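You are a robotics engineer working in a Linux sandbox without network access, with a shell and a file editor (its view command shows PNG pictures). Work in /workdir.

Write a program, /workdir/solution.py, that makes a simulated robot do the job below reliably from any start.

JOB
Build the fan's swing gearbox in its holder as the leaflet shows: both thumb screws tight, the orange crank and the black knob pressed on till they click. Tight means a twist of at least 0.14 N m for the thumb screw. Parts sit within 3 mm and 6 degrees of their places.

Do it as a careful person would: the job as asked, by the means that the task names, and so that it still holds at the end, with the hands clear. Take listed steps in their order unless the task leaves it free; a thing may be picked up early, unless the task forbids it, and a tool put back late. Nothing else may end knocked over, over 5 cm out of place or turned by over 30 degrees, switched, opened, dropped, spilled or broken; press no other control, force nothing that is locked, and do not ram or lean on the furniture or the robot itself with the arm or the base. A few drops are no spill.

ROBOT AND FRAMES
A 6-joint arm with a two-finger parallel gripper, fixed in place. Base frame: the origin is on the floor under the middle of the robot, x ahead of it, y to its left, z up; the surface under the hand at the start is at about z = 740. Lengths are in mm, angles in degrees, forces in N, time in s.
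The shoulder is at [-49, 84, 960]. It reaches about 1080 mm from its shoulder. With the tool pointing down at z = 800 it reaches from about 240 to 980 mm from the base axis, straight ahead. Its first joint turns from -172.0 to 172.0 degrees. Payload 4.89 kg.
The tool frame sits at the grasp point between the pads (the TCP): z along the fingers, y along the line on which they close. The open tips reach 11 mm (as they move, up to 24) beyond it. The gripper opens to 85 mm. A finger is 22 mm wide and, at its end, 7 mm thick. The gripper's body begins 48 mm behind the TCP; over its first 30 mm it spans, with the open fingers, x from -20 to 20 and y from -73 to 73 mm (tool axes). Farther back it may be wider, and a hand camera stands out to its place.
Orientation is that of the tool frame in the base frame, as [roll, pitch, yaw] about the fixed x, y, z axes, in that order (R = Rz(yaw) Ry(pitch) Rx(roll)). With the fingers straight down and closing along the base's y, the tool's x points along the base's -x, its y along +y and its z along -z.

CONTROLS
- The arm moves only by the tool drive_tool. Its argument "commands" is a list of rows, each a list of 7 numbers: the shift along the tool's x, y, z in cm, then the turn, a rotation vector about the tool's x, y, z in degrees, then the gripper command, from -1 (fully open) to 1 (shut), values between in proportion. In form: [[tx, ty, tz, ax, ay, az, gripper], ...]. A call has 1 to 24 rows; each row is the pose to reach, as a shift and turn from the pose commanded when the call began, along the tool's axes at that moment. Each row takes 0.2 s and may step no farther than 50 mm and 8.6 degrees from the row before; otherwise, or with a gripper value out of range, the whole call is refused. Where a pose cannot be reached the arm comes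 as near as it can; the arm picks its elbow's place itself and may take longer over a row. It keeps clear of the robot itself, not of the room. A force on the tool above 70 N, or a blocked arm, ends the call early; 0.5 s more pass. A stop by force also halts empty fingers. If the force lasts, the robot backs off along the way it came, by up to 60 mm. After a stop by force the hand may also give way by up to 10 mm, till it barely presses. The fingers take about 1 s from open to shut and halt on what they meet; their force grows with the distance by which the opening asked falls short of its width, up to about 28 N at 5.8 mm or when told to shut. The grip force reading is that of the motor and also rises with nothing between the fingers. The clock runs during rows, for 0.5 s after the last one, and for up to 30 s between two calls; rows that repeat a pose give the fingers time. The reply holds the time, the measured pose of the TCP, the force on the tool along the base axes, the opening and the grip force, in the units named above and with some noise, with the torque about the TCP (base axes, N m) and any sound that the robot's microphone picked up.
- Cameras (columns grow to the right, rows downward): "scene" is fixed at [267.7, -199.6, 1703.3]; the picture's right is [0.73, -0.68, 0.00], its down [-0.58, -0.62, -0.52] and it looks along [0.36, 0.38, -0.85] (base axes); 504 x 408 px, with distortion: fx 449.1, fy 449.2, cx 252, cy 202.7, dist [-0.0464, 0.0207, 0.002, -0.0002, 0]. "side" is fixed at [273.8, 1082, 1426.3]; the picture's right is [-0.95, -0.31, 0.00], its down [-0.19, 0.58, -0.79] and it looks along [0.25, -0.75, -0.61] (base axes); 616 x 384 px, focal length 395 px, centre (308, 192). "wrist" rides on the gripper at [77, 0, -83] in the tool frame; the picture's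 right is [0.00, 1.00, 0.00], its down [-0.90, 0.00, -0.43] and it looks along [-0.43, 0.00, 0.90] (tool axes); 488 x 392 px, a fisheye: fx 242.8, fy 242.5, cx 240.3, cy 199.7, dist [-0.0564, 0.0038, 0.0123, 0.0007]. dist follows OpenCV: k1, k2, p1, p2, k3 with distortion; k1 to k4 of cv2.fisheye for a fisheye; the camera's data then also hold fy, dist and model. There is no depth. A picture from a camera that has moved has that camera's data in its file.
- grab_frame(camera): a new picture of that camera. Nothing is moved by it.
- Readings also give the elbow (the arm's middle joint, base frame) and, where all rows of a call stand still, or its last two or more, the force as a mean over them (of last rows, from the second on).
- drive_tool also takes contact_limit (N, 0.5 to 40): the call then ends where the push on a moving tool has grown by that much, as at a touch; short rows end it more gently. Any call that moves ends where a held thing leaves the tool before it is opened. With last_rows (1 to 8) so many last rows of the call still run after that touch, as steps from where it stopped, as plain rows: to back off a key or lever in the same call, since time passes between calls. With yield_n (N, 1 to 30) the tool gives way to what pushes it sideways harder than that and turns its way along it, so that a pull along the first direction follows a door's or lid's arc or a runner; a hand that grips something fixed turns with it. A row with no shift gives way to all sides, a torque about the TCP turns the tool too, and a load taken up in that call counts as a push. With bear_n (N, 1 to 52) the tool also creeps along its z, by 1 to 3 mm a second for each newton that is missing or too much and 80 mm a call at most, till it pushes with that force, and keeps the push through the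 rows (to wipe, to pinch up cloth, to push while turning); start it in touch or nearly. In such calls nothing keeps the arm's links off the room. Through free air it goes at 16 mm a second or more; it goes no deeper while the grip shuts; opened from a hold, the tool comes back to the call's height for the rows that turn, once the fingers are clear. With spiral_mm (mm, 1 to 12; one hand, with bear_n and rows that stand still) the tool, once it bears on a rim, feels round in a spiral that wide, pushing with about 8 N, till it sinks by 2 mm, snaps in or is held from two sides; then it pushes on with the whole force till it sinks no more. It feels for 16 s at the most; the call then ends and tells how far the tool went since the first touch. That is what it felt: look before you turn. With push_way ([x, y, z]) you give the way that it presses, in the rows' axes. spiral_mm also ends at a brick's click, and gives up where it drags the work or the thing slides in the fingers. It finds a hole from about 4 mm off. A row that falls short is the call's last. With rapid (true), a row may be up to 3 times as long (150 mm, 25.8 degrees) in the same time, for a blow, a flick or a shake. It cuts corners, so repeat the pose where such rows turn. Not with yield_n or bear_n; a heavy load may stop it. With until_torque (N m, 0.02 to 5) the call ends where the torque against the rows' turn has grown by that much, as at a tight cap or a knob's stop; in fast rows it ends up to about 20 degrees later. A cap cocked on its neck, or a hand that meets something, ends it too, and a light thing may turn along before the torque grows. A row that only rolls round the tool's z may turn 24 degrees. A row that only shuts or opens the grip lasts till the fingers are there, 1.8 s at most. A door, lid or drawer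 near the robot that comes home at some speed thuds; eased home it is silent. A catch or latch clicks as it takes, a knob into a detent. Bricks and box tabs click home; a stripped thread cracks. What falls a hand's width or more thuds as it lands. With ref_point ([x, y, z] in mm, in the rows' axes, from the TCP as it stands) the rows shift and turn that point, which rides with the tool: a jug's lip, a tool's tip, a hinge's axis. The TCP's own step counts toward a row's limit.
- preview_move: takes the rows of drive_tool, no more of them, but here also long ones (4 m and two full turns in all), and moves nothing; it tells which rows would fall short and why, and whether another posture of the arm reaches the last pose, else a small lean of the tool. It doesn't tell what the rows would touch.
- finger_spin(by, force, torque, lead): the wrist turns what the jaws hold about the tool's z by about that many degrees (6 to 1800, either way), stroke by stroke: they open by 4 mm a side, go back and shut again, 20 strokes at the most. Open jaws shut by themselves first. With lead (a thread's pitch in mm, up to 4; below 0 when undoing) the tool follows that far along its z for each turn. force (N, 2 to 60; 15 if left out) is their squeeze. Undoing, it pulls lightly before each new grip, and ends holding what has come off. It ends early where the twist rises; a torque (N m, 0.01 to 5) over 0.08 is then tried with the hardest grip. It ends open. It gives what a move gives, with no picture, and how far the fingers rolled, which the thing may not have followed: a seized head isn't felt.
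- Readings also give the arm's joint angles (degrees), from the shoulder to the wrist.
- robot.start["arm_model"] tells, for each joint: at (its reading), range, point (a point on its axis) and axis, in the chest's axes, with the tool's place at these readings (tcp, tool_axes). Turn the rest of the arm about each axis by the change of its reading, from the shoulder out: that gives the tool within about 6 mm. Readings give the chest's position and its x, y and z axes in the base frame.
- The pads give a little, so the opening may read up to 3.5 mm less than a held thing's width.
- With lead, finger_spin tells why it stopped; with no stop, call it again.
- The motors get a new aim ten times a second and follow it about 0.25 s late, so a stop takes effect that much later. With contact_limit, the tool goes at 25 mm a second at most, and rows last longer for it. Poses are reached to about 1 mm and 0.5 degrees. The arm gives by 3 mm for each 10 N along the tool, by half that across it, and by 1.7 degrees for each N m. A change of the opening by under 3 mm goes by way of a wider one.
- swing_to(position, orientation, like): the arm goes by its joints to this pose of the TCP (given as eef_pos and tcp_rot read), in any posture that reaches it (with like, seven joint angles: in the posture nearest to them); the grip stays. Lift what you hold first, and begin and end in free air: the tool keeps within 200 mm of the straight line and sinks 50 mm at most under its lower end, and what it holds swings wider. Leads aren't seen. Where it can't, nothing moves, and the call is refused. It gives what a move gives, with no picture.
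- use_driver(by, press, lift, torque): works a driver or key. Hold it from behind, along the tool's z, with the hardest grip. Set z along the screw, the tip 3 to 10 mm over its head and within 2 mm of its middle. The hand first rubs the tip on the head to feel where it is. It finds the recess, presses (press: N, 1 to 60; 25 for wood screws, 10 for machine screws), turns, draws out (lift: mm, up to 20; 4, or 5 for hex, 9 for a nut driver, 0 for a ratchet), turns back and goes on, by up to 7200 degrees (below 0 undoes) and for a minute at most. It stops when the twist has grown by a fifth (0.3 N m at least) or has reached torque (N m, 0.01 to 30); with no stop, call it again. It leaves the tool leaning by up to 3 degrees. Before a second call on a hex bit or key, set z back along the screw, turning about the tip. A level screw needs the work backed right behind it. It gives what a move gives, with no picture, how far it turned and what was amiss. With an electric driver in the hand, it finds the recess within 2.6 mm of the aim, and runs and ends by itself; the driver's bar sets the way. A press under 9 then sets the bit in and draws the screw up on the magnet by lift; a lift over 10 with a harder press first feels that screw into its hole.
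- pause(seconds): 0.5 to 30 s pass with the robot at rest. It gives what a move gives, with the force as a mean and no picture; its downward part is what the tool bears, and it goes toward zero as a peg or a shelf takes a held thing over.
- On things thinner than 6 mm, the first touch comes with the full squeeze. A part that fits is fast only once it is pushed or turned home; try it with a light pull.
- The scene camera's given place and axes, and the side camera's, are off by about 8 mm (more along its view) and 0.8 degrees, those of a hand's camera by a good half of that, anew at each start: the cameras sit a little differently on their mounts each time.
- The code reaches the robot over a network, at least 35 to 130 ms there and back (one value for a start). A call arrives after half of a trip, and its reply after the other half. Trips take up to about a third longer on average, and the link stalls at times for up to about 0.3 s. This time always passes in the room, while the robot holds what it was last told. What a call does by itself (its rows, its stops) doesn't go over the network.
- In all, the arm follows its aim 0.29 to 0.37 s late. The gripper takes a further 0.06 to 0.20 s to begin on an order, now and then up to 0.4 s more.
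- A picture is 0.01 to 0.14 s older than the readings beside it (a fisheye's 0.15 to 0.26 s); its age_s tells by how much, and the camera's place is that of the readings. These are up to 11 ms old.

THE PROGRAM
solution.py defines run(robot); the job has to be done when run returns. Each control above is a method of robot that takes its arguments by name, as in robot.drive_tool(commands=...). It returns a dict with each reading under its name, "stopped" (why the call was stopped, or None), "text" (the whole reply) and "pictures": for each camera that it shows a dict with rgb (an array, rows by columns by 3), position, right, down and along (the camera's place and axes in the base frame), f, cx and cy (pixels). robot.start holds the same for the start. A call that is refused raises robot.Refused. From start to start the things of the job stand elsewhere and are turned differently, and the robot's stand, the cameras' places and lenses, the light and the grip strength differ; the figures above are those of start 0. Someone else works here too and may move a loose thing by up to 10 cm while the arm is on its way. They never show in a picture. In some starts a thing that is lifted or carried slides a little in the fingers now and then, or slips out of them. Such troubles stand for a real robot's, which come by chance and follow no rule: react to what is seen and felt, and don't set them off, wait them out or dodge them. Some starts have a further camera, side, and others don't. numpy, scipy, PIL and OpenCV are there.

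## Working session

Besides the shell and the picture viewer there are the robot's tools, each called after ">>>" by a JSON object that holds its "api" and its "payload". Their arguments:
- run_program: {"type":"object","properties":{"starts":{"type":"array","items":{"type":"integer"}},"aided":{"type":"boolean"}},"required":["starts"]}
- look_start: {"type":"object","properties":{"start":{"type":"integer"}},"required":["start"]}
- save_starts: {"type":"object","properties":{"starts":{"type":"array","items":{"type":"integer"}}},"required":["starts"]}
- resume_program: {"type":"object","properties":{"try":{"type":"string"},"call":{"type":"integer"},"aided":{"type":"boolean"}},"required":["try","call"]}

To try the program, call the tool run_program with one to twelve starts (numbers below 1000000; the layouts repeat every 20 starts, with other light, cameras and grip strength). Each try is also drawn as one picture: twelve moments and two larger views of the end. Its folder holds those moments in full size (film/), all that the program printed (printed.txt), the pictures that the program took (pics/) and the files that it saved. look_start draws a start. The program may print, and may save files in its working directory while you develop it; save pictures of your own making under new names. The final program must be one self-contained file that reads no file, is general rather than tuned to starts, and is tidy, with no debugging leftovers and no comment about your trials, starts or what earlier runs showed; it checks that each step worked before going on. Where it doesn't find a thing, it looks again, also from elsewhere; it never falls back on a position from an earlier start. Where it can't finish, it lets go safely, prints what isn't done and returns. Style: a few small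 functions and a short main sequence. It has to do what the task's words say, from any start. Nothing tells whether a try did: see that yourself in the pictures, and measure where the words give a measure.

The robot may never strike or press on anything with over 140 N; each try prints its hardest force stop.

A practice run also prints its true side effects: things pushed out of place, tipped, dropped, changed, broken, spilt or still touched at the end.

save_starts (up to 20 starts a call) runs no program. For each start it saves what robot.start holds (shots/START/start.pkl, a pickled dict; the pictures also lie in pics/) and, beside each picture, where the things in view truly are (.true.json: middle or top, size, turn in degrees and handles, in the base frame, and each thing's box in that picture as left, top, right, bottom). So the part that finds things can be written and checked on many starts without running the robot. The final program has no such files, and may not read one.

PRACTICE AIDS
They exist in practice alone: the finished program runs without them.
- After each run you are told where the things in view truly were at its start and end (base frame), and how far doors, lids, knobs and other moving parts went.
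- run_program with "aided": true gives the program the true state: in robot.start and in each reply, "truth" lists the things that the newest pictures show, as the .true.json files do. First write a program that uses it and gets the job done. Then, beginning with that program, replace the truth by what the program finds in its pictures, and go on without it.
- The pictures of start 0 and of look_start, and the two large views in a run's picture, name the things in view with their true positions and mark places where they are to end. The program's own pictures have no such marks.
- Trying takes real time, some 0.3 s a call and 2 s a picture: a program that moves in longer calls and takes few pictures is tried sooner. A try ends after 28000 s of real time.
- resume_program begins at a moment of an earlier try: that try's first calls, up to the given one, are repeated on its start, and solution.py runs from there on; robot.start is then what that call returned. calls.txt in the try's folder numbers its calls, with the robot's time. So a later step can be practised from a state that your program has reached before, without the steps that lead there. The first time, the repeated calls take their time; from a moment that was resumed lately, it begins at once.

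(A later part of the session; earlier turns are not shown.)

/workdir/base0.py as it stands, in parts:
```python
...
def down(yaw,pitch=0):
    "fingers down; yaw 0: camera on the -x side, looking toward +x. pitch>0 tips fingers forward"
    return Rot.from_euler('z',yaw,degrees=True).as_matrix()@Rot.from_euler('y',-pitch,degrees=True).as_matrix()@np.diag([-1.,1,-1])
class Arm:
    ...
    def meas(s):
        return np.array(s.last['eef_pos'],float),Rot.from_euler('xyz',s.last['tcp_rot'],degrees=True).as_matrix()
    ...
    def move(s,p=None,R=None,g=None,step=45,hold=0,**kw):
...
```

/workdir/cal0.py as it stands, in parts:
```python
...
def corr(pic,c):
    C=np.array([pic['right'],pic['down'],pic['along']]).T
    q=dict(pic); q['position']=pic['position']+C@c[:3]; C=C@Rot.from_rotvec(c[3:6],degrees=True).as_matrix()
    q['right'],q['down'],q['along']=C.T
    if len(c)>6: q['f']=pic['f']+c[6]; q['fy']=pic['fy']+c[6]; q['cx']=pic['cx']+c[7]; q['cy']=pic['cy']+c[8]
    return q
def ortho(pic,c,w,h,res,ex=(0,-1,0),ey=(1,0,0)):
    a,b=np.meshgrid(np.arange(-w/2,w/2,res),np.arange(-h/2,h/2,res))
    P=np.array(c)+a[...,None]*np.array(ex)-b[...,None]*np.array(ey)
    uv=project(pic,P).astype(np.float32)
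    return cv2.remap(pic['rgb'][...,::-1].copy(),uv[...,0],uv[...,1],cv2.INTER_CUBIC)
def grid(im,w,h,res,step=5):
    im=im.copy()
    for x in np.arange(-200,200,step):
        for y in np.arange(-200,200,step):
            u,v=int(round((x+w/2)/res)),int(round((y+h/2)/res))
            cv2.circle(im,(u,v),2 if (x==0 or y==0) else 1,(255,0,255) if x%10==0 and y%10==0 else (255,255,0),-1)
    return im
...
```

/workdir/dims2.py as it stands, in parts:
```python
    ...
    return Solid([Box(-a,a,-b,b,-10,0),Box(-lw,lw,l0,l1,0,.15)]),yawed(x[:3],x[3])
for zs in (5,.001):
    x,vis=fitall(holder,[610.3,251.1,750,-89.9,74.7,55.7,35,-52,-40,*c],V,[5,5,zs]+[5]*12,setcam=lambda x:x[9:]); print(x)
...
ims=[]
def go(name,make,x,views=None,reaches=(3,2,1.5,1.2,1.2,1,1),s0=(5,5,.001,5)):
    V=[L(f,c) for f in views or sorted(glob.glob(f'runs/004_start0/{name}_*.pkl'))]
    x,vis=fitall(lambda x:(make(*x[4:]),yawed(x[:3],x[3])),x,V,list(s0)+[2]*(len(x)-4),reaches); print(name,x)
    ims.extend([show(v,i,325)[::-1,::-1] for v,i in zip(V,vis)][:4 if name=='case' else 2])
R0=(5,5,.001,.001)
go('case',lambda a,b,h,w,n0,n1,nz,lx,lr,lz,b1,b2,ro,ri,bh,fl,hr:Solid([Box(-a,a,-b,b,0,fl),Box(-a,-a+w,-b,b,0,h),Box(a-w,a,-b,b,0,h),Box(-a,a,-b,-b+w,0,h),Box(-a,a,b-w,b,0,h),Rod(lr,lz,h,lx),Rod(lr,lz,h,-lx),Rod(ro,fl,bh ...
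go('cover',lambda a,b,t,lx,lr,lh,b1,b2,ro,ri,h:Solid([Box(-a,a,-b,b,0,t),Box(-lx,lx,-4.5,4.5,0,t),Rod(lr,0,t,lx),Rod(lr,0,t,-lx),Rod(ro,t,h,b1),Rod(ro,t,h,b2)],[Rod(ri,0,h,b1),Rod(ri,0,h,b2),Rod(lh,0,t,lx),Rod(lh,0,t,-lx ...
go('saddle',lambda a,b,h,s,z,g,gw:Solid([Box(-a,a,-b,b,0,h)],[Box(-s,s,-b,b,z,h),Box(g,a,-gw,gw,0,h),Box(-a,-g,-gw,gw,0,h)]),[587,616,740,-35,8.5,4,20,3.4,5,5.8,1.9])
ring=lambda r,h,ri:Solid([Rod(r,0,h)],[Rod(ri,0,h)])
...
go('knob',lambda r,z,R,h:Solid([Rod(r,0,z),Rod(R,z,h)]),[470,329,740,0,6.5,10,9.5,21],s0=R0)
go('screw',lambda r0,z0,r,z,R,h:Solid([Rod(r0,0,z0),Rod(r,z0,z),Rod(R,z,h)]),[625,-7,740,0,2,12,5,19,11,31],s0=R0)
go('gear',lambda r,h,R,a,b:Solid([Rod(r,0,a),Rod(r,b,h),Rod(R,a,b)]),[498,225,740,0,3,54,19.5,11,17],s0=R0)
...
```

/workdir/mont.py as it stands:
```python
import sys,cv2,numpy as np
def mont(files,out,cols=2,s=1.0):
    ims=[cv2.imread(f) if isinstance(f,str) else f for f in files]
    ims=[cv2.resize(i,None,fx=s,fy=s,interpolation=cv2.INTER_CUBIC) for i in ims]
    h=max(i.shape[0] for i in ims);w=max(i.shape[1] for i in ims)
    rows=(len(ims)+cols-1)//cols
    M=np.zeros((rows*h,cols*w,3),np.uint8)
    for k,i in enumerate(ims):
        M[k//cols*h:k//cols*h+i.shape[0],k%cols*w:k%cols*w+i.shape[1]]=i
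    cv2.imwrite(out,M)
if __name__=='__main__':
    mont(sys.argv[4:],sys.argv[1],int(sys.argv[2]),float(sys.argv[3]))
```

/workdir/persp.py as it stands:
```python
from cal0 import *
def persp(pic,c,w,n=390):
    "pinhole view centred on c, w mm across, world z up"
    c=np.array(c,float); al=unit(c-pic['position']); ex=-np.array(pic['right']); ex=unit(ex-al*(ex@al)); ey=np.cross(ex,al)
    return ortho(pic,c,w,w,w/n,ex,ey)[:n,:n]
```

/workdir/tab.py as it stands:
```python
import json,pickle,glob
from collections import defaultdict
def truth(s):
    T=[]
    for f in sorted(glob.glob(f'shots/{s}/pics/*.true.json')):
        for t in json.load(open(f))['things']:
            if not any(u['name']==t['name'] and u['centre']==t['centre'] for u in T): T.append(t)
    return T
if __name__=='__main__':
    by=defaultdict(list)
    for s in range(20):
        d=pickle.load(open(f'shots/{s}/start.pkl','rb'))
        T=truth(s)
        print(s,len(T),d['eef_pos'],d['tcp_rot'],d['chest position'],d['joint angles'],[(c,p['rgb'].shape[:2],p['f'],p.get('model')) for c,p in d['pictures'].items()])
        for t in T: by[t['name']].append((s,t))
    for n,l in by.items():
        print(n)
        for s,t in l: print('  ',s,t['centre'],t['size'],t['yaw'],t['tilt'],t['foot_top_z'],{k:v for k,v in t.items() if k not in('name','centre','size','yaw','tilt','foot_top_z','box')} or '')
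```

View /workdir/v/a.png

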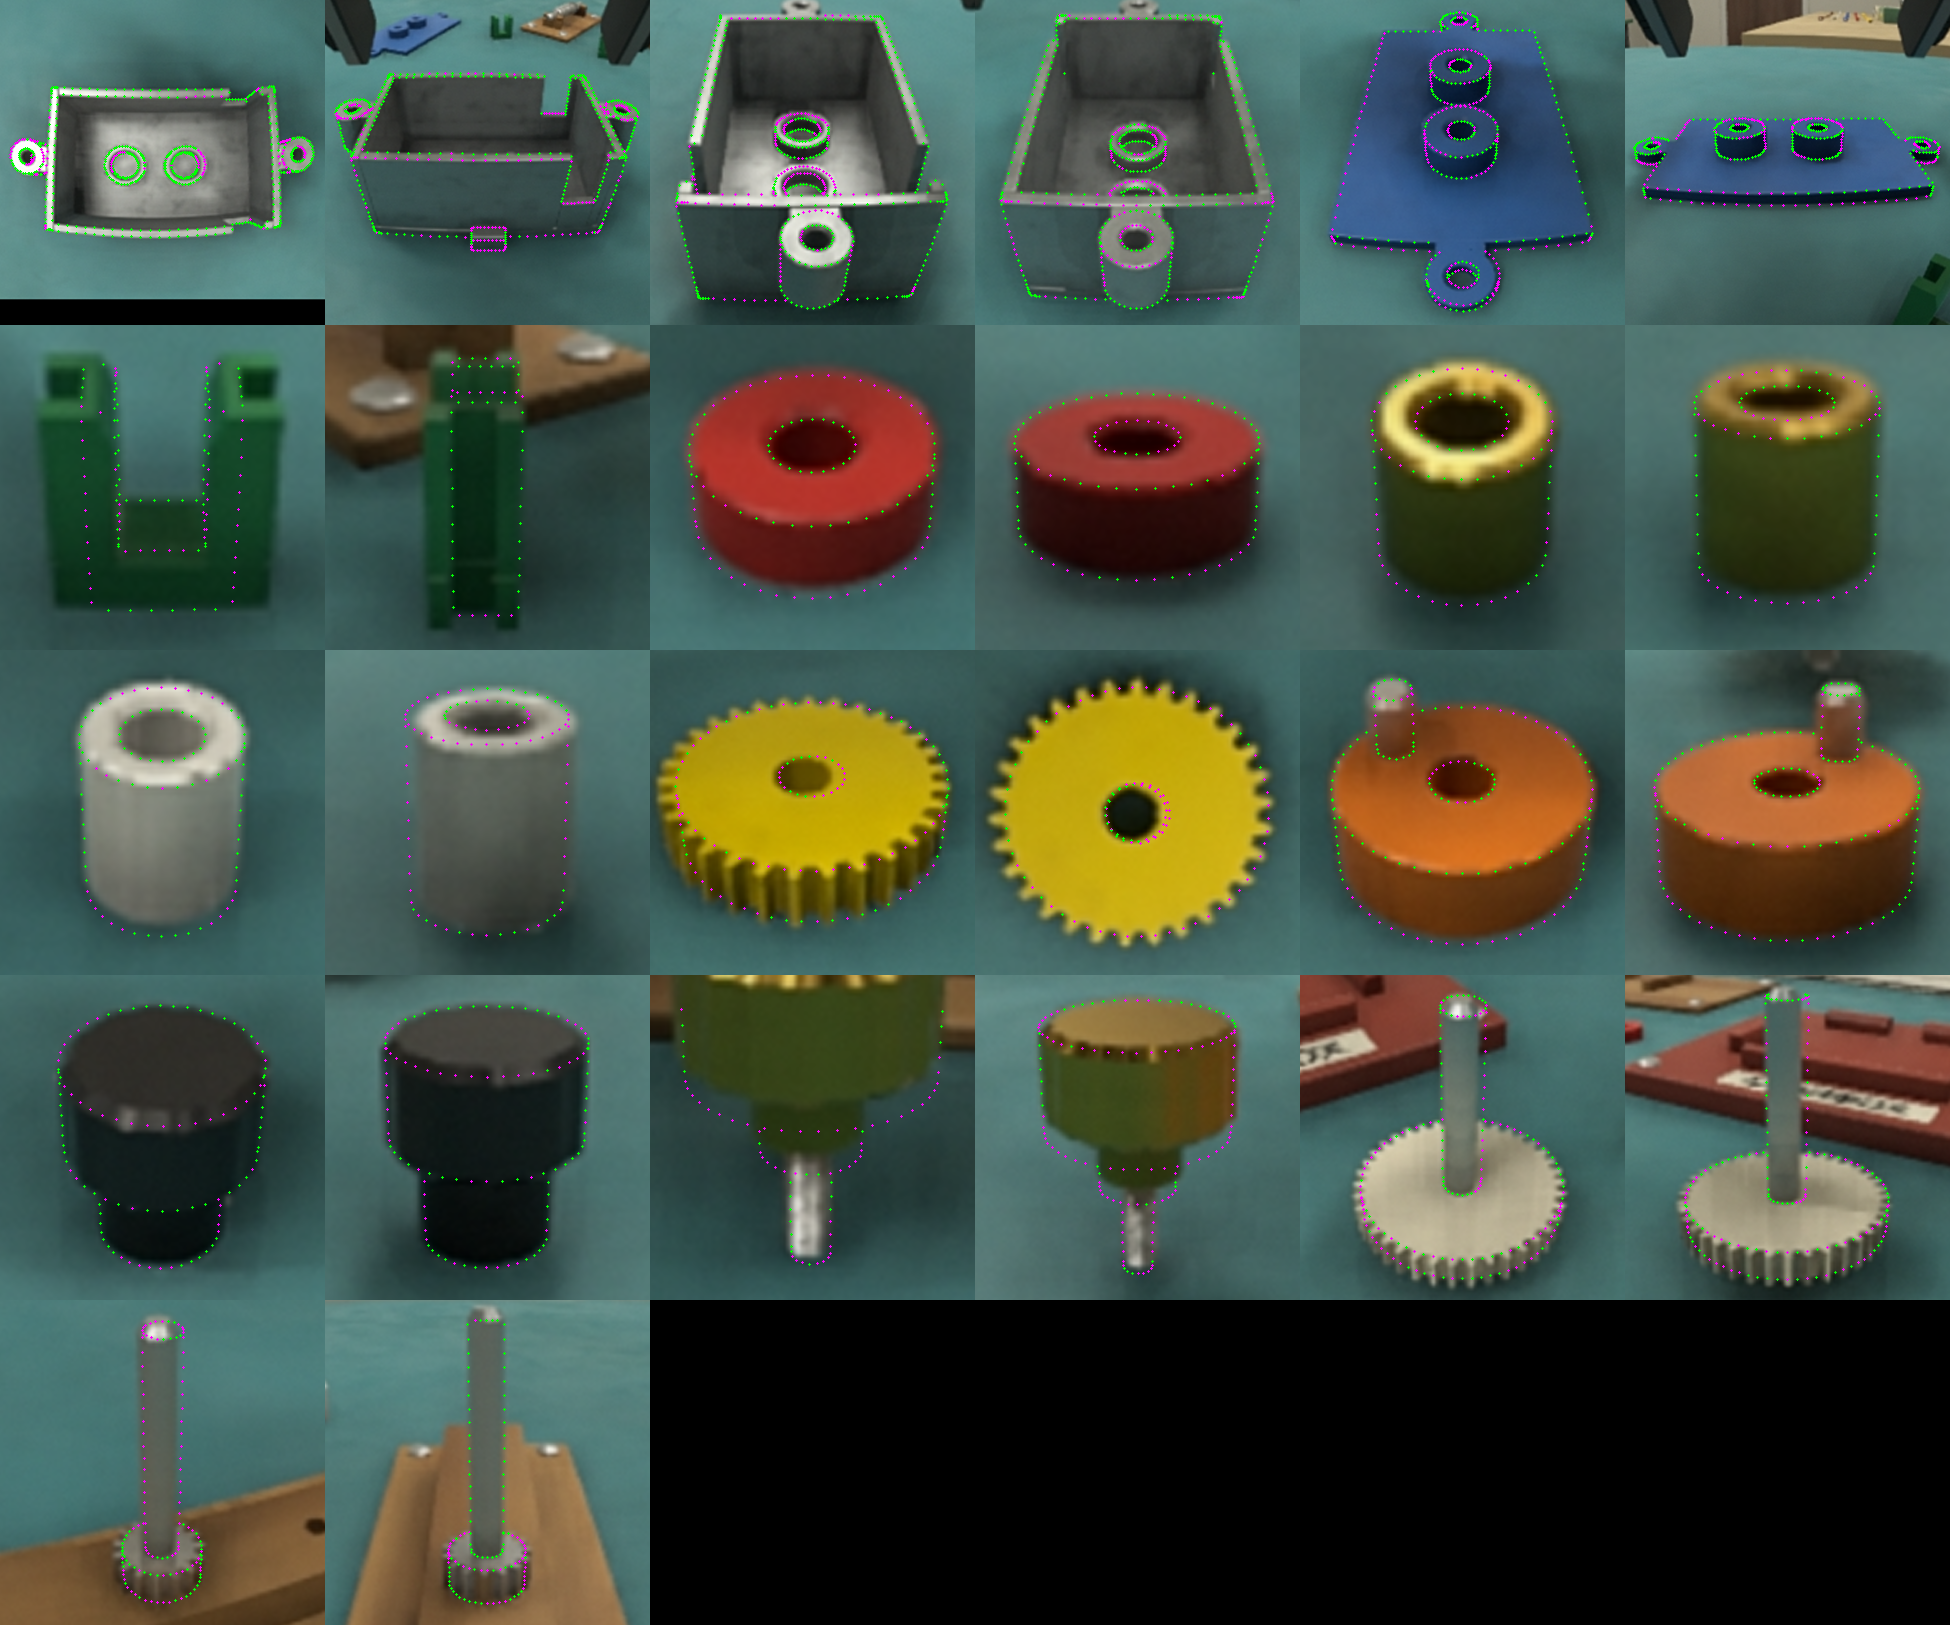

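```bash
cd /workdir; sed -i 's/for zs in (5,.001)/for zs in (5,)/; s/s0=(5,5,.001,5)):/s0=(5,5,.3,5)):\n    x=np.array(x,float); x[:3]+=[0,.85,.55]/; s/R0=(5,5,.001,.001)/R0=(5,5,.3,.001)/; s/444.3,521.7,740,129/444.1,521.1,740,128.5/; s/547.4,687.2/547.4,686.8/; s/2,12,5,19,11,31/1.8,12,4.5,21,10.7,31/; s/reaches=(3,2,1.5,1.2,1.2,1,1)/reaches=(2,2,1.5,1.5,1.2,1.2,1,1)/; s/9,6.2,8,3,2.7/9,6.2,9,4,2.7/; s/3.4,5,5.8/3.4,6,5.8/' dims2.py; python3 dims2.py
```

```text
rms 0.12596742909184147 inl 0.9281553398058252
[610.34 251.23 750.55 -89.87  74.79  55.76  35.31 -52.31 -40.04   4.11   0.97  -0.93  -0.55   0.26   0.01]
rms 0.15250960266988534 inl 0.7526267702147099
case [444.07 521.99 740.75 128.6   43.01  27.96  37.92   2.77 -36.85 -24.57  17.92  51.28   6.82  21.99 -10.    16.33   8.89   5.97   9.12   4.17   3.05]
rms 0.1608465157903005 inl 0.6653696498054474
cover [ 547.6   687.88  740.64 -167.48   43.29   28.16    3.52   51.64    6.87    2.6   -10.02   16.71    8.94    3.59   11.74]
rms 0.1386809814380084 inl 0.756198347107438
saddle [587.35 617.35 740.54 -35.15   8.51   4.03  19.6    3.44   4.77   5.68   1.9 ]
rms 0.1472834497336064 inl 0.7721088435374149
collar [610.13 378.43 740.56  -0.     8.91   6.69   3.16]
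rms 0.15379594019441342 inl 0.5118110236220472
bush [361.08 200.01 740.57  -0.     5.85  11.92   3.25]
rms 0.15021225568254604 inl 0.6115107913669064
sleeve [ 771.94 -115.24  740.53    0.      6.01   15.02    3.08]
rms 0.16367589930129212 inl 0.5958333333333333
wheel [834.48  77.01 740.57  -0.    15.74   7.06   3.13]
rms 0.15408913784390718 inl 0.7842696629213484
crank [492.02 159.08 740.56  53.18  12.98   9.59   3.22   9.01   1.79  16.85]
rms 0.15147923258814924 inl 0.71875
knob [469.94 329.59 740.67  -0.     6.25  10.64   9.2   20.37]
rms 0.1501723673550643 inl 0.5813008130081301
screw [625.21  -6.08 740.56  -0.     1.45  12.19   4.72  20.55  10.56  30.94]
rms 0.1679171873040517 inl 0.6365740740740741
gear [497.94 225.84 740.52  -0.     2.97  53.54  19.85  11.25  15.98]
rms 0.15816652364366113 inl 0.7439024390243902
spindle [700.42  31.02 749.56  -0.     2.98  60.63   8.29  10.6   17.04]
```

View /workdir/v/a.png

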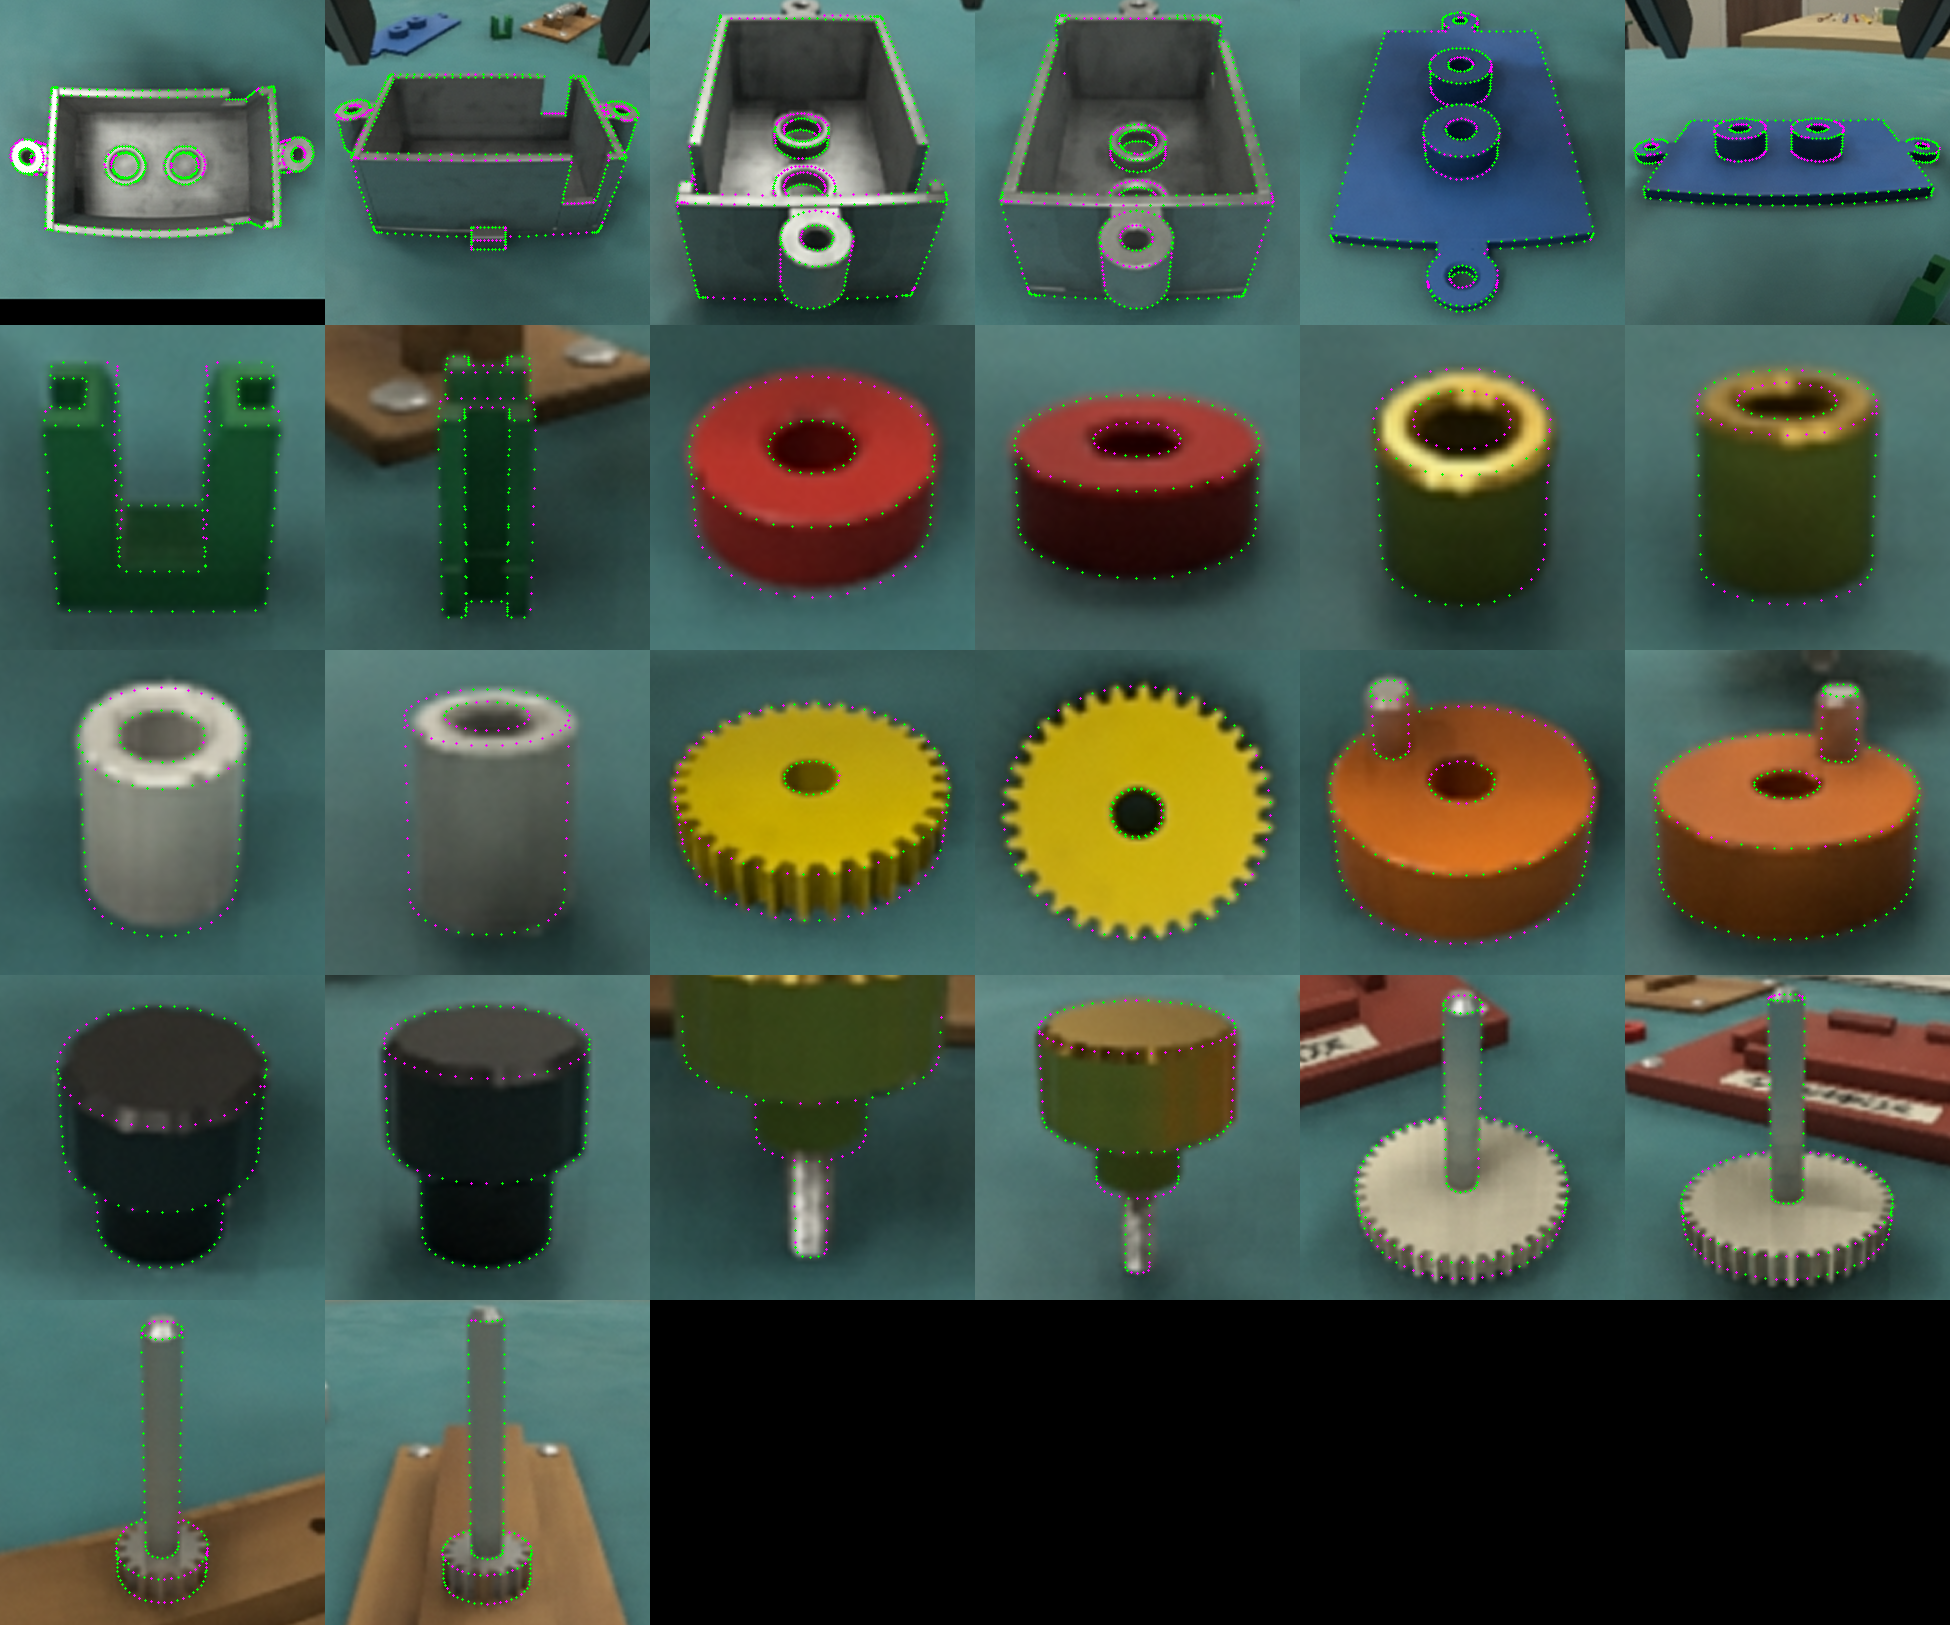

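```bash
cd /workdir; cat base0.py > solution.py; cat >> solution.py <<'E'
def run(robot):
    np.set_printoptions(precision=2,suppress=True,linewidth=200)
    a=Arm(robot)
    R=down(0); t=np.array([560,100,800.])
    def rep(tag):
        p,Rm=a.meas(); r=a.last
        print(tag,r['time_s'],p-t,'err',p-a.p,Rot.from_matrix(Rm@R.T).as_rotvec(degrees=True),r['joint angles'])
    a.move([560,100,900],R); a.move(t,R); rep('arr')
    a.move(); rep('stay'); a.move(hold=3); rep('stay')
    for ax in range(3):
        for d in (.2,.2,.2,.2,.5,.5,-.2,-.2,-.2,-.2,-.5,-.5):
            a.move(a.p+d*np.eye(3)[ax]); rep(f'{ax} {d:+}')
    for k in range(6):
        a.move(a.p-[0,0,3]); rep('down3')
    for g in (-1,-.4,0,.4,.7,.95):
        a.move([560,100,772],g=g,hold=5)
        r=a.move([560,100,745],contact_limit=3,step=1.2); print(g,r['finger_gap'],r['eef_pos'],r['ft_force'],r['time_s'])
        r=robot.pause(seconds=.6); print(r['eef_pos'],r['mean force'])
        r=a.move(a.p+[0,0,10]); print(r['eef_pos'])
    print(r['text'])
E
```

```text
(no output)
```

>>> {"api": "run_program", "payload": {"starts": [0]}}

```text
start 0: the program ran to its end; ended at 91 s after 70 calls; force stops 0; side effects: none; picture: runs/005_start0/film.png
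truly, at the start (base frame, mm): gear case middle [441.0, 519.0, 759.0], turned 129.0 degrees; brass bush middle [723.0, 156.0, 746.0], turned -82.0 degrees; brass bush middle [361.0, 199.0, 746.0], turned -68.0 degrees; worm saddle middle [611.0, 528.0, 750.0], turned -69.0 degrees; worm saddle middle [587.0, 616.0, 750.0], turned -35.0 degrees; large gear middle [498.0, 225.0, 767.0], turned 86.0 degrees; clutch spindle middle [700.0, 30.0, 780.0], turned -90.0 degrees; worm wheel middle [834.0, 76.0, 743.0], turned 34.0 degrees; clutch collar middle [610.0, 377.0, 743.0], turned -71.0 degrees; gear sleeve middle [772.0, -116.0, 747.0], turned 51.0 degrees; worm shaft middle [660.0, 591.0, 756.0], turned -90.0 degrees; gearbox cover middle [547.0, 687.0, 746.0], turned -168.0 degrees; thumb screw middle [466.0, 47.0, 755.0], turned 175.0 degrees; thumb screw middle [625.0, -7.0, 755.0], turned -27.0 degrees; pull knob middle [470.0, 329.0, 751.0], turned -22.0 degrees; swing crank middle [492.0, 158.0, 749.0], turned 53.0 degrees
truly, at the end (base frame, mm): gear case middle [441.0, 519.0, 759.0], turned 129.0 degrees; brass bush middle [723.0, 156.0, 746.0], turned -82.0 degrees; worm saddle middle [611.0, 528.0, 750.0], turned -69.0 degrees; worm saddle middle [587.0, 616.0, 750.0], turned -35.0 degrees; large gear middle [498.0, 225.0, 767.0], turned 86.0 degrees; clutch spindle middle [700.0, 30.0, 780.0], turned -90.0 degrees; worm wheel middle [834.0, 76.0, 743.0], turned 34.0 degrees; clutch collar middle [610.0, 377.0, 743.0], turned -71.0 degrees; gear sleeve middle [772.0, -116.0, 747.0], turned 51.0 degrees; worm shaft middle [660.0, 591.0, 756.0], turned -90.0 degrees; gearbox cover middle [547.0, 687.0, 746.0], turned -168.0 degrees; thumb screw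 middle [466.0, 47.0, 755.0], turned 175.0 degrees; thumb screw middle [625.0, -7.0, 755.0], turned -27.0 degrees; pull knob middle [470.0, 329.0, 751.0], turned -22.0 degrees; swing crank middle [492.0, 158.0, 749.0], turned 53.0 degrees; leaflet middle [891.0, 356.0, 873.0], turned -93.0 degrees
90.0, -4.0]
down3 45.1 [-0.3 -0.4 -9.1] err [-0.3 -0.4 -0.1] [0.  0.  0.1] [-4.0, 22.7, 0.0, 121.8, 144.5, 90.0, -4.0]
down3 46.1 [ -0.2  -0.5 -12.3] err [-0.2 -0.5 -0.3] [0.  0.  0.1] [-4.0, 23.1, 0.0, 121.9, 145.0, 90.0, -4.0]
down3 47.0 [ -0.1  -0.3 -15.5] err [-0.1 -0.3 -0.5] [0.  0.  0.1] [-4.0, 23.5, 0.0, 122.0, 145.5, 90.0, -4.0]
down3 48.0 [ -0.2  -0.4 -18.5] err [-0.2 -0.4 -0.5] [0.  0.  0.1] [-4.0, 23.9, 0.0, 122.1, 146.0, 90.0, -4.0]
stopped stopped in row 20: the force on the tool changed by as much as was asked; the commanded pose now lies on the row's line, as far along as the tool got
-1 85.2 [560.1, 99.4, 750.8] [-0.3, 0.5, 0.0] 54.7
[560.1, 99.4, 750.8] [0.01, 0.09, 0.0]
[559.1, 100.1, 761.0]
stopped stopped in row 13: the force on the tool changed by as much as was asked; the commanded pose now lies on the row's line, as far along as the tool got
-0.4 59.4 [559.3, 99.8, 759.1] [0.8, -0.5, -0.1] 62.0
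[559.3, 99.8, 759.1] [0.22, -0.14, 0.27]
[559.2, 100.0, 768.1]
stopped stopped in row 11: the force on the tool changed by as much as was asked; the commanded pose now lies on the row's line, as far along as the tool got
0 42.4 [560.1, 100.8, 762.1] [-0.6, 1.1, -0.8] 68.9
[560.1, 100.8, 762.1] [-0.09, -0.23, 0.16]
[559.8, 100.8, 772.1]
stopped stopped in row 10: the force on the tool changed by as much as was asked; the commanded pose now lies on the row's line, as far along as the tool got
0.4 25.3 [560.5, 99.3, 763.8] [-0.3, 0.5, 0.3] 75.7
[560.5, 99.3, 763.8] [0.12, 0.24, 0.46]
[560.4, 99.3, 773.2]
stopped stopped in row 9: the force on the tool changed by as much as was asked; the commanded pose now lies on the row's line, as far along as the tool got
0.7 12.6 [559.6, 99.9, 764.2] [0.7, 0.4, 0.2] 82.2
[559.6, 99.9, 764.2] [0.14, 0.01, -0.14]
[558.9, 100.7, 774.5]
stopped stopped in row 9: the force on the tool changed by as much as was asked; the commanded pose now lies on the row's line, as far along as the tool got
0.95 2.8 [560.0, 100.2, 763.8] [-0.4, -0.3, -0.5] 88.8
[559.9, 100.2, 763.8] [-0.37, -0.19, 0.22]
[559.9, 100.0, 773.7]
time_s: 90.9
eef_pos: [559.9, 100.0, 773.7]
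tcp_rot: [180.0, 0.0, -179.9]
ft_force: [-0.2, -0.6, 1.2]
ft_torque: [0.03, -0.01, -0.03]
finger_gap: 2.8
grip_force: 0.1
joint angles: [-3.9, 25.0, 0.0, 122.2, 147.2, 90.0, -4.0]
elbow: [240.6, -3.7, 1346.0]
joints allow a turn about the tool's z of: [170.0, -170.0]
chest position: [-0.1, -0.1, 960.1]
chest axes: [[1.0, 0.0, 0.0], [0.0, 1.0, 0.0], [0.0, 0.0, 1.0]]
```

```bash
cd /workdir; head -46 runs/005*/printed.txt
```

```text
arr 4.8 [-0.7 -0.3 -0.2] err [-0.7 -0.3 -0.2] [0.  0.  0.1] [-4.0, 21.5, 0.0, 121.6, 143.0, 90.0, -4.1]
stay 5.8 [-0.8 -0.2 -0.1] err [-0.8 -0.2 -0.1] [0.  0.  0.1] [-4.0, 21.5, 0.0, 121.6, 143.1, 90.0, -4.1]
stay 7.3 [-0.8 -0.2 -0.2] err [-0.8 -0.2 -0.2] [0.  0.  0.1] [-4.0, 21.5, 0.0, 121.6, 143.1, 90.0, -4.1]
0 +0.2 8.3 [-0.8 -0.2 -0.2] err [-1.  -0.2 -0.2] [0.  0.  0.1] [-4.0, 21.5, 0.0, 121.6, 143.1, 90.0, -4.1]
0 +0.2 9.2 [ 0.5 -0.5 -0.1] err [ 0.1 -0.5 -0.1] [0.  0.  0.1] [-4.0, 21.6, 0.0, 121.4, 143.0, 90.0, -4.1]
0 +0.2 10.2 [ 0.5 -0.5 -0.1] err [-0.1 -0.5 -0.1] [0.  0.  0.1] [-4.0, 21.6, 0.0, 121.4, 143.0, 90.0, -4.1]
0 +0.2 11.2 [ 0.5 -0.5 -0.1] err [-0.3 -0.5 -0.1] [0.  0.  0.1] [-4.0, 21.6, 0.0, 121.4, 143.0, 90.0, -4.1]
0 +0.5 12.2 [ 0.9 -1.5 -0.1] err [-0.4 -1.5 -0.1] [0.  0.  0.1] [-4.1, 21.7, 0.0, 121.3, 143.0, 90.0, -4.1]
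0 +0.5 13.1 [ 1.9 -0.5 -0.1] err [ 0.1 -0.5 -0.1] [0.  0.  0.1] [-4.0, 21.8, 0.0, 121.2, 142.9, 90.0, -4.0]
0 -0.2 14.1 [ 1.9 -0.5 -0.2] err [ 0.3 -0.5 -0.2] [0.  0.  0.1] [-4.0, 21.8, 0.0, 121.2, 143.0, 90.0, -4.0]
0 -0.2 15.0 [ 1.9 -0.5 -0.2] err [ 0.5 -0.5 -0.2] [0.  0.  0.1] [-4.0, 21.8, 0.0, 121.2, 143.0, 90.0, -4.0]
0 -0.2 16.0 [ 1.9 -0.5 -0.2] err [ 0.7 -0.5 -0.2] [0.  0.  0.1] [-4.0, 21.8, 0.0, 121.2, 143.0, 90.0, -4.0]
0 -0.2 17.0 [ 1.9 -0.5 -0.2] err [ 0.9 -0.5 -0.2] [0.  0.  0.1] [-4.0, 21.8, 0.0, 121.2, 143.0, 90.0, -4.0]
0 -0.5 18.1 [ 0.4 -0.5 -0.3] err [-0.1 -0.5 -0.3] [0.  0.  0.1] [-4.0, 21.6, 0.0, 121.4, 143.1, 90.0, -4.1]
0 -0.5 19.0 [ 0.4 -0.5 -0.3] err [ 0.4 -0.5 -0.3] [0.  0.  0.1] [-4.0, 21.6, 0.0, 121.4, 143.0, 90.0, -4.1]
1 +0.2 20.0 [ 0.4 -0.5 -0.3] err [ 0.4 -0.7 -0.3] [0.  0.  0.1] [-4.0, 21.6, 0.0, 121.4, 143.1, 90.0, -4.1]
1 +0.2 21.0 [-0.5  0.  -0.2] err [-0.5 -0.4 -0.2] [0.  0.  0.1] [-3.9, 21.6, 0.0, 121.5, 143.1, 90.0, -4.0]
1 +0.2 21.9 [-0.4 -0.1 -0.2] err [-0.4 -0.7 -0.2] [0.  0.  0.1] [-3.9, 21.6, 0.0, 121.5, 143.1, 90.0, -4.0]
1 +0.2 22.9 [-0.4 -0.1 -0.2] err [-0.4 -0.9 -0.2] [0.  0.  0.1] [-3.9, 21.6, 0.0, 121.5, 143.1, 90.0, -4.0]
1 +0.5 23.9 [-0.4  1.4 -0.1] err [-0.4  0.1 -0.1] [0.  0.  0.1] [-3.8, 21.6, 0.0, 121.5, 143.1, 90.0, -3.8]
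1 +0.5 24.8 [-0.3  1.   0. ] err [-0.3 -0.8  0. ] [0.  0.  0.1] [-3.8, 21.6, 0.0, 121.5, 143.1, 90.0, -3.9]
1 -0.2 25.8 [-0.3  1.1  0. ] err [-0.3 -0.5  0. ] [0.  0.  0.1] [-3.8, 21.6, 0.0, 121.5, 143.1, 90.0, -3.9]
1 -0.2 26.8 [-0.3  1.   0. ] err [-0.3 -0.4  0. ] [0.  0.  0.1] [-3.8, 21.6, 0.0, 121.5, 143.1, 90.0, -3.9]
1 -0.2 27.7 [-0.3  1.1  0. ] err [-0.3 -0.1  0. ] [0.  0.  0.1] [-3.8, 21.6, 0.0, 121.5, 143.1, 90.0, -3.9]
1 -0.2 28.7 [-0.3  1.1  0. ] err [-0.3  0.1  0. ] [0.  0.  0.1] [-3.8, 21.6, 0.0, 121.5, 143.1, 90.0, -3.9]
1 -0.5 29.6 [-0.3  1.   0. ] err [-0.3  0.5  0. ] [0.  0.  0.1] [-3.8, 21.6, 0.0, 121.5, 143.1, 90.0, -3.9]
1 -0.5 30.6 [-0.3 -0.2 -0.1] err [-0.3 -0.2 -0.1] [0.  0.  0.1] [-4.0, 21.5, 0.0, 121.5, 143.1, 90.0, -4.0]
2 +0.2 31.6 [-0.3 -0.2 -0.1] err [-0.3 -0.2 -0.3] [0.  0.  0.1] [-4.0, 21.6, 0.0, 121.5, 143.1, 90.0, -4.0]
2 +0.2 32.5 [-0.3 -0.2 -0.1] err [-0.3 -0.2 -0.5] [0.  0.  0.1] [-4.0, 21.5, 0.0, 121.5, 143.1, 90.0, -4.0]
2 +0.2 33.5 [-0.3 -0.6  0.7] err [-0.3 -0.6  0.1] [0.  0.  0.1] [-4.0, 21.4, 0.0, 121.5, 142.9, 90.0, -4.0]
2 +0.2 34.5 [-0.3 -0.6  0.7] err [-0.3 -0.6 -0.1] [0.  0.  0.1] [-4.0, 21.4, 0.0, 121.5, 142.9, 90.0, -4.0]
2 +0.5 35.4 [-0.3 -0.6  0.7] err [-0.3 -0.6 -0.6] [0.  0.  0.1] [-4.0, 21.4, 0.0, 121.5, 142.9, 90.0, -4.0]
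2 +0.5 36.4 [ 0.  -0.4  2. ] err [ 0.  -0.4  0.2] [0.  0.  0.1] [-4.0, 21.3, 0.0, 121.5, 142.8, 90.0, -4.0]
2 -0.2 37.4 [ 0.  -0.3  2. ] err [ 0.  -0.3  0.4] [0.  0.  0.1] [-4.0, 21.3, 0.0, 121.5, 142.8, 90.0, -4.0]
2 -0.2 38.3 [ 0.  -0.3  2. ] err [ 0.  -0.3  0.6] [0.  0.  0.1] [-4.0, 21.3, 0.0, 121.5, 142.8, 90.0, -4.0]
2 -0.2 39.3 [-0.2 -0.4  0.7] err [-0.2 -0.4 -0.5] [0.  0.  0.1] [-4.0, 21.4, 0.0, 121.5, 142.9, 90.0, -4.0]
2 -0.2 40.3 [-0.2 -0.4  0.8] err [-0.2 -0.4 -0.2] [0.  0.  0.1] [-4.0, 21.4, 0.0, 121.5, 142.9, 90.0, -4.0]
2 -0.5 41.2 [-0.4 -0.4  0. ] err [-0.4 -0.4 -0.5] [0.  0.  0.1] [-4.0, 21.5, 0.0, 121.5, 143.1, 90.0, -4.0]
2 -0.5 42.2 [-0.4 -0.4 -0.1] err [-0.4 -0.4 -0.1] [0.  0.  0.1] [-4.0, 21.6, 0.0, 121.5, 143.1, 90.0, -4.0]
down3 43.2 [-0.3 -0.2 -3. ] err [-0.3 -0.2  0. ] [0.  0.  0.1] [-4.0, 21.9, 0.0, 121.6, 143.5, 90.0, -4.0]
down3 44.1 [-0.3 -0.5 -6.1] err [-0.3 -0.5 -0.1] [0.  0.  0.1] [-4.0, 22.3, 0.0, 121.7, 144.0, 90.0, -4.0]
down3 45.1 [-0.3 -0.4 -9.1] err [-0.3 -0.4 -0.1] [0.  0.  0.1] [-4.0, 22.7, 0.0, 121.8, 144.5, 90.0, -4.0]
down3 46.1 [ -0.2  -0.5 -12.3] err [-0.2 -0.5 -0.3] [0.  0.  0.1] [-4.0, 23.1, 0.0, 121.9, 145.0, 90.0, -4.0]
down3 47.0 [ -0.1  -0.3 -15.5] err [-0.1 -0.3 -0.5] [0.  0.  0.1] [-4.0, 23.5, 0.0, 122.0, 145.5, 90.0, -4.0]
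down3 48.0 [ -0.2  -0.4 -18.5] err [-0.2 -0.4 -0.5] [0.  0.  0.1] [-4.0, 23.9, 0.0, 122.1, 146.0, 90.0, -4.0]
stopped stopped in row 20: the force on the tool changed by as much as was asked; the commanded pose now lies on the row's line, as far along as the tool got
```

```bash
cd /workdir; python3 -c "
from persp import *
from tab import truth
c0=np.load('c2.npy')
ims=[]
for g,x in (('0.7',11),('0.7',7),('0.3',11),('0.3',13.5)):
    pic=corr(pickle.load(open(f'runs/003_start0/fing{g}.pkl','rb')),c0); l=pic['last']
    R=Rot.from_euler('xyz',l['tcp_rot'],degrees=True).as_matrix(); p=np.array(l['eef_pos'])+[.45,.85,0]
    im=ortho(pic,p+R@[x,0,-10],130,80,.135,R[:,1],-R[:,2]); im=(255*(im/255.)**.55).astype(np.uint8)
    ims.append(grid(im,130,80,.135))
mont(ims,'v/a.png',2)
for s in range(20):
    T=truth(s); sp=[t for t in T if 'spindle' in t['name']][0]; y=np.radians(sp['yaw']); Rz=np.array([[np.cos(y),-np.sin(y)],[np.sin(y),np.cos(y)]]); h=np.array(sp['centre'][:2])-Rz@[220.2,90.1]
    loc=np.array([(np.array(t['centre'][:2])-h)@Rz for t in T])
    print(s,h.round(),round(np.hypot(h[0]-60,h[1])),loc.min(0).round(),loc.max(0).round(),[(t['name'].split()[1],round(np.hypot(t['centre'][0]-60,t['centre'][1])),round((t['yaw']-np.degrees(np.arctan2(t['centre'][1],t['centre'][0]-60))+90)%180-90)) for t in T if np.hypot(t['centre'][0]-60,t['centre'][1])>905])
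"; python3 mont.py v/b.png 4 0.97 shots/{6,7,8,9,10,11,12,14,15,16,18,19}/pics/000_scene.png
```

```text
0 [610. 250.] 604 [-437. -249.] [366. 224.] []
1 [255. 679.] 706 [-341. -240.] [333. 178.] [('saddle', 930, 29), ('shaft', 955, 44)]
2 [326. 608.] 663 [-341. -200.] [381. 144.] []
3 [361. 643.] 710 [-341. -173.] [220. 137.] [('shaft', 925, 51)]
4 [432. 714.] 805 [-370. -141.] [331. 215.] [('wheel', 951, -5), ('collar', 986, -28), ('shaft', 1004, 55)]
5 [361. 643.] 710 [-343. -285.] [360. 152.] [('shaft', 925, 51)]
6 [610. 250.] 604 [-349. -227.] [342. 218.] [('cover', 974, 51)]
7 [610. 300.] 627 [-444. -202.] [348. 115.] [('saddle', 955, -35)]
8 [361. 573.] 647 [-341. -256.] [265. 203.] [('saddle', 914, 35)]
9 [710. 350.] 738 [-387. -210.] [291. 186.] [('case', 918, -71), ('saddle', 1066, -2), ('shaft', 984, 45)]
10 [326. 679.] 729 [-360. -215.] [349. 164.] [('shaft', 957, 49)]
11 [710. 200.] 680 [-454. -211.] [370. 183.] [('case', 1031, -72)]
12 [361. 714.] 775 [-399. -272.] [352. 155.] [('saddle', 984, 36), ('saddle', 980, -40), ('shaft', 995, 50), ('crank', 923, -26)]
13 [660. 300.] 671 [-390. -206.] [375. 181.] [('bush', 947, 16), ('shaft', 913, 45)]
14 [361. 573.] 647 [-452. -247.] [364. 186.] []
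15 [660. 350.] 695 [-341. -272.] [360. 164.] [('shaft', 949, 43)]
16 [326. 608.] 663 [-446. -176.] [341. 221.] [('bush', 988, 72), ('cover', 957, -25)]
17 [710. 200.] 680 [-469. -282.] [293. 170.] []
18 [760. 250.] 743 [-363. -196.] [345. 119.] [('saddle', 920, -6), ('shaft', 955, 52)]
19 [660. 350.] 695 [-453. -202.] [347. 139.] [('case', 1023, -73), ('shaft', 949, 43)]
```

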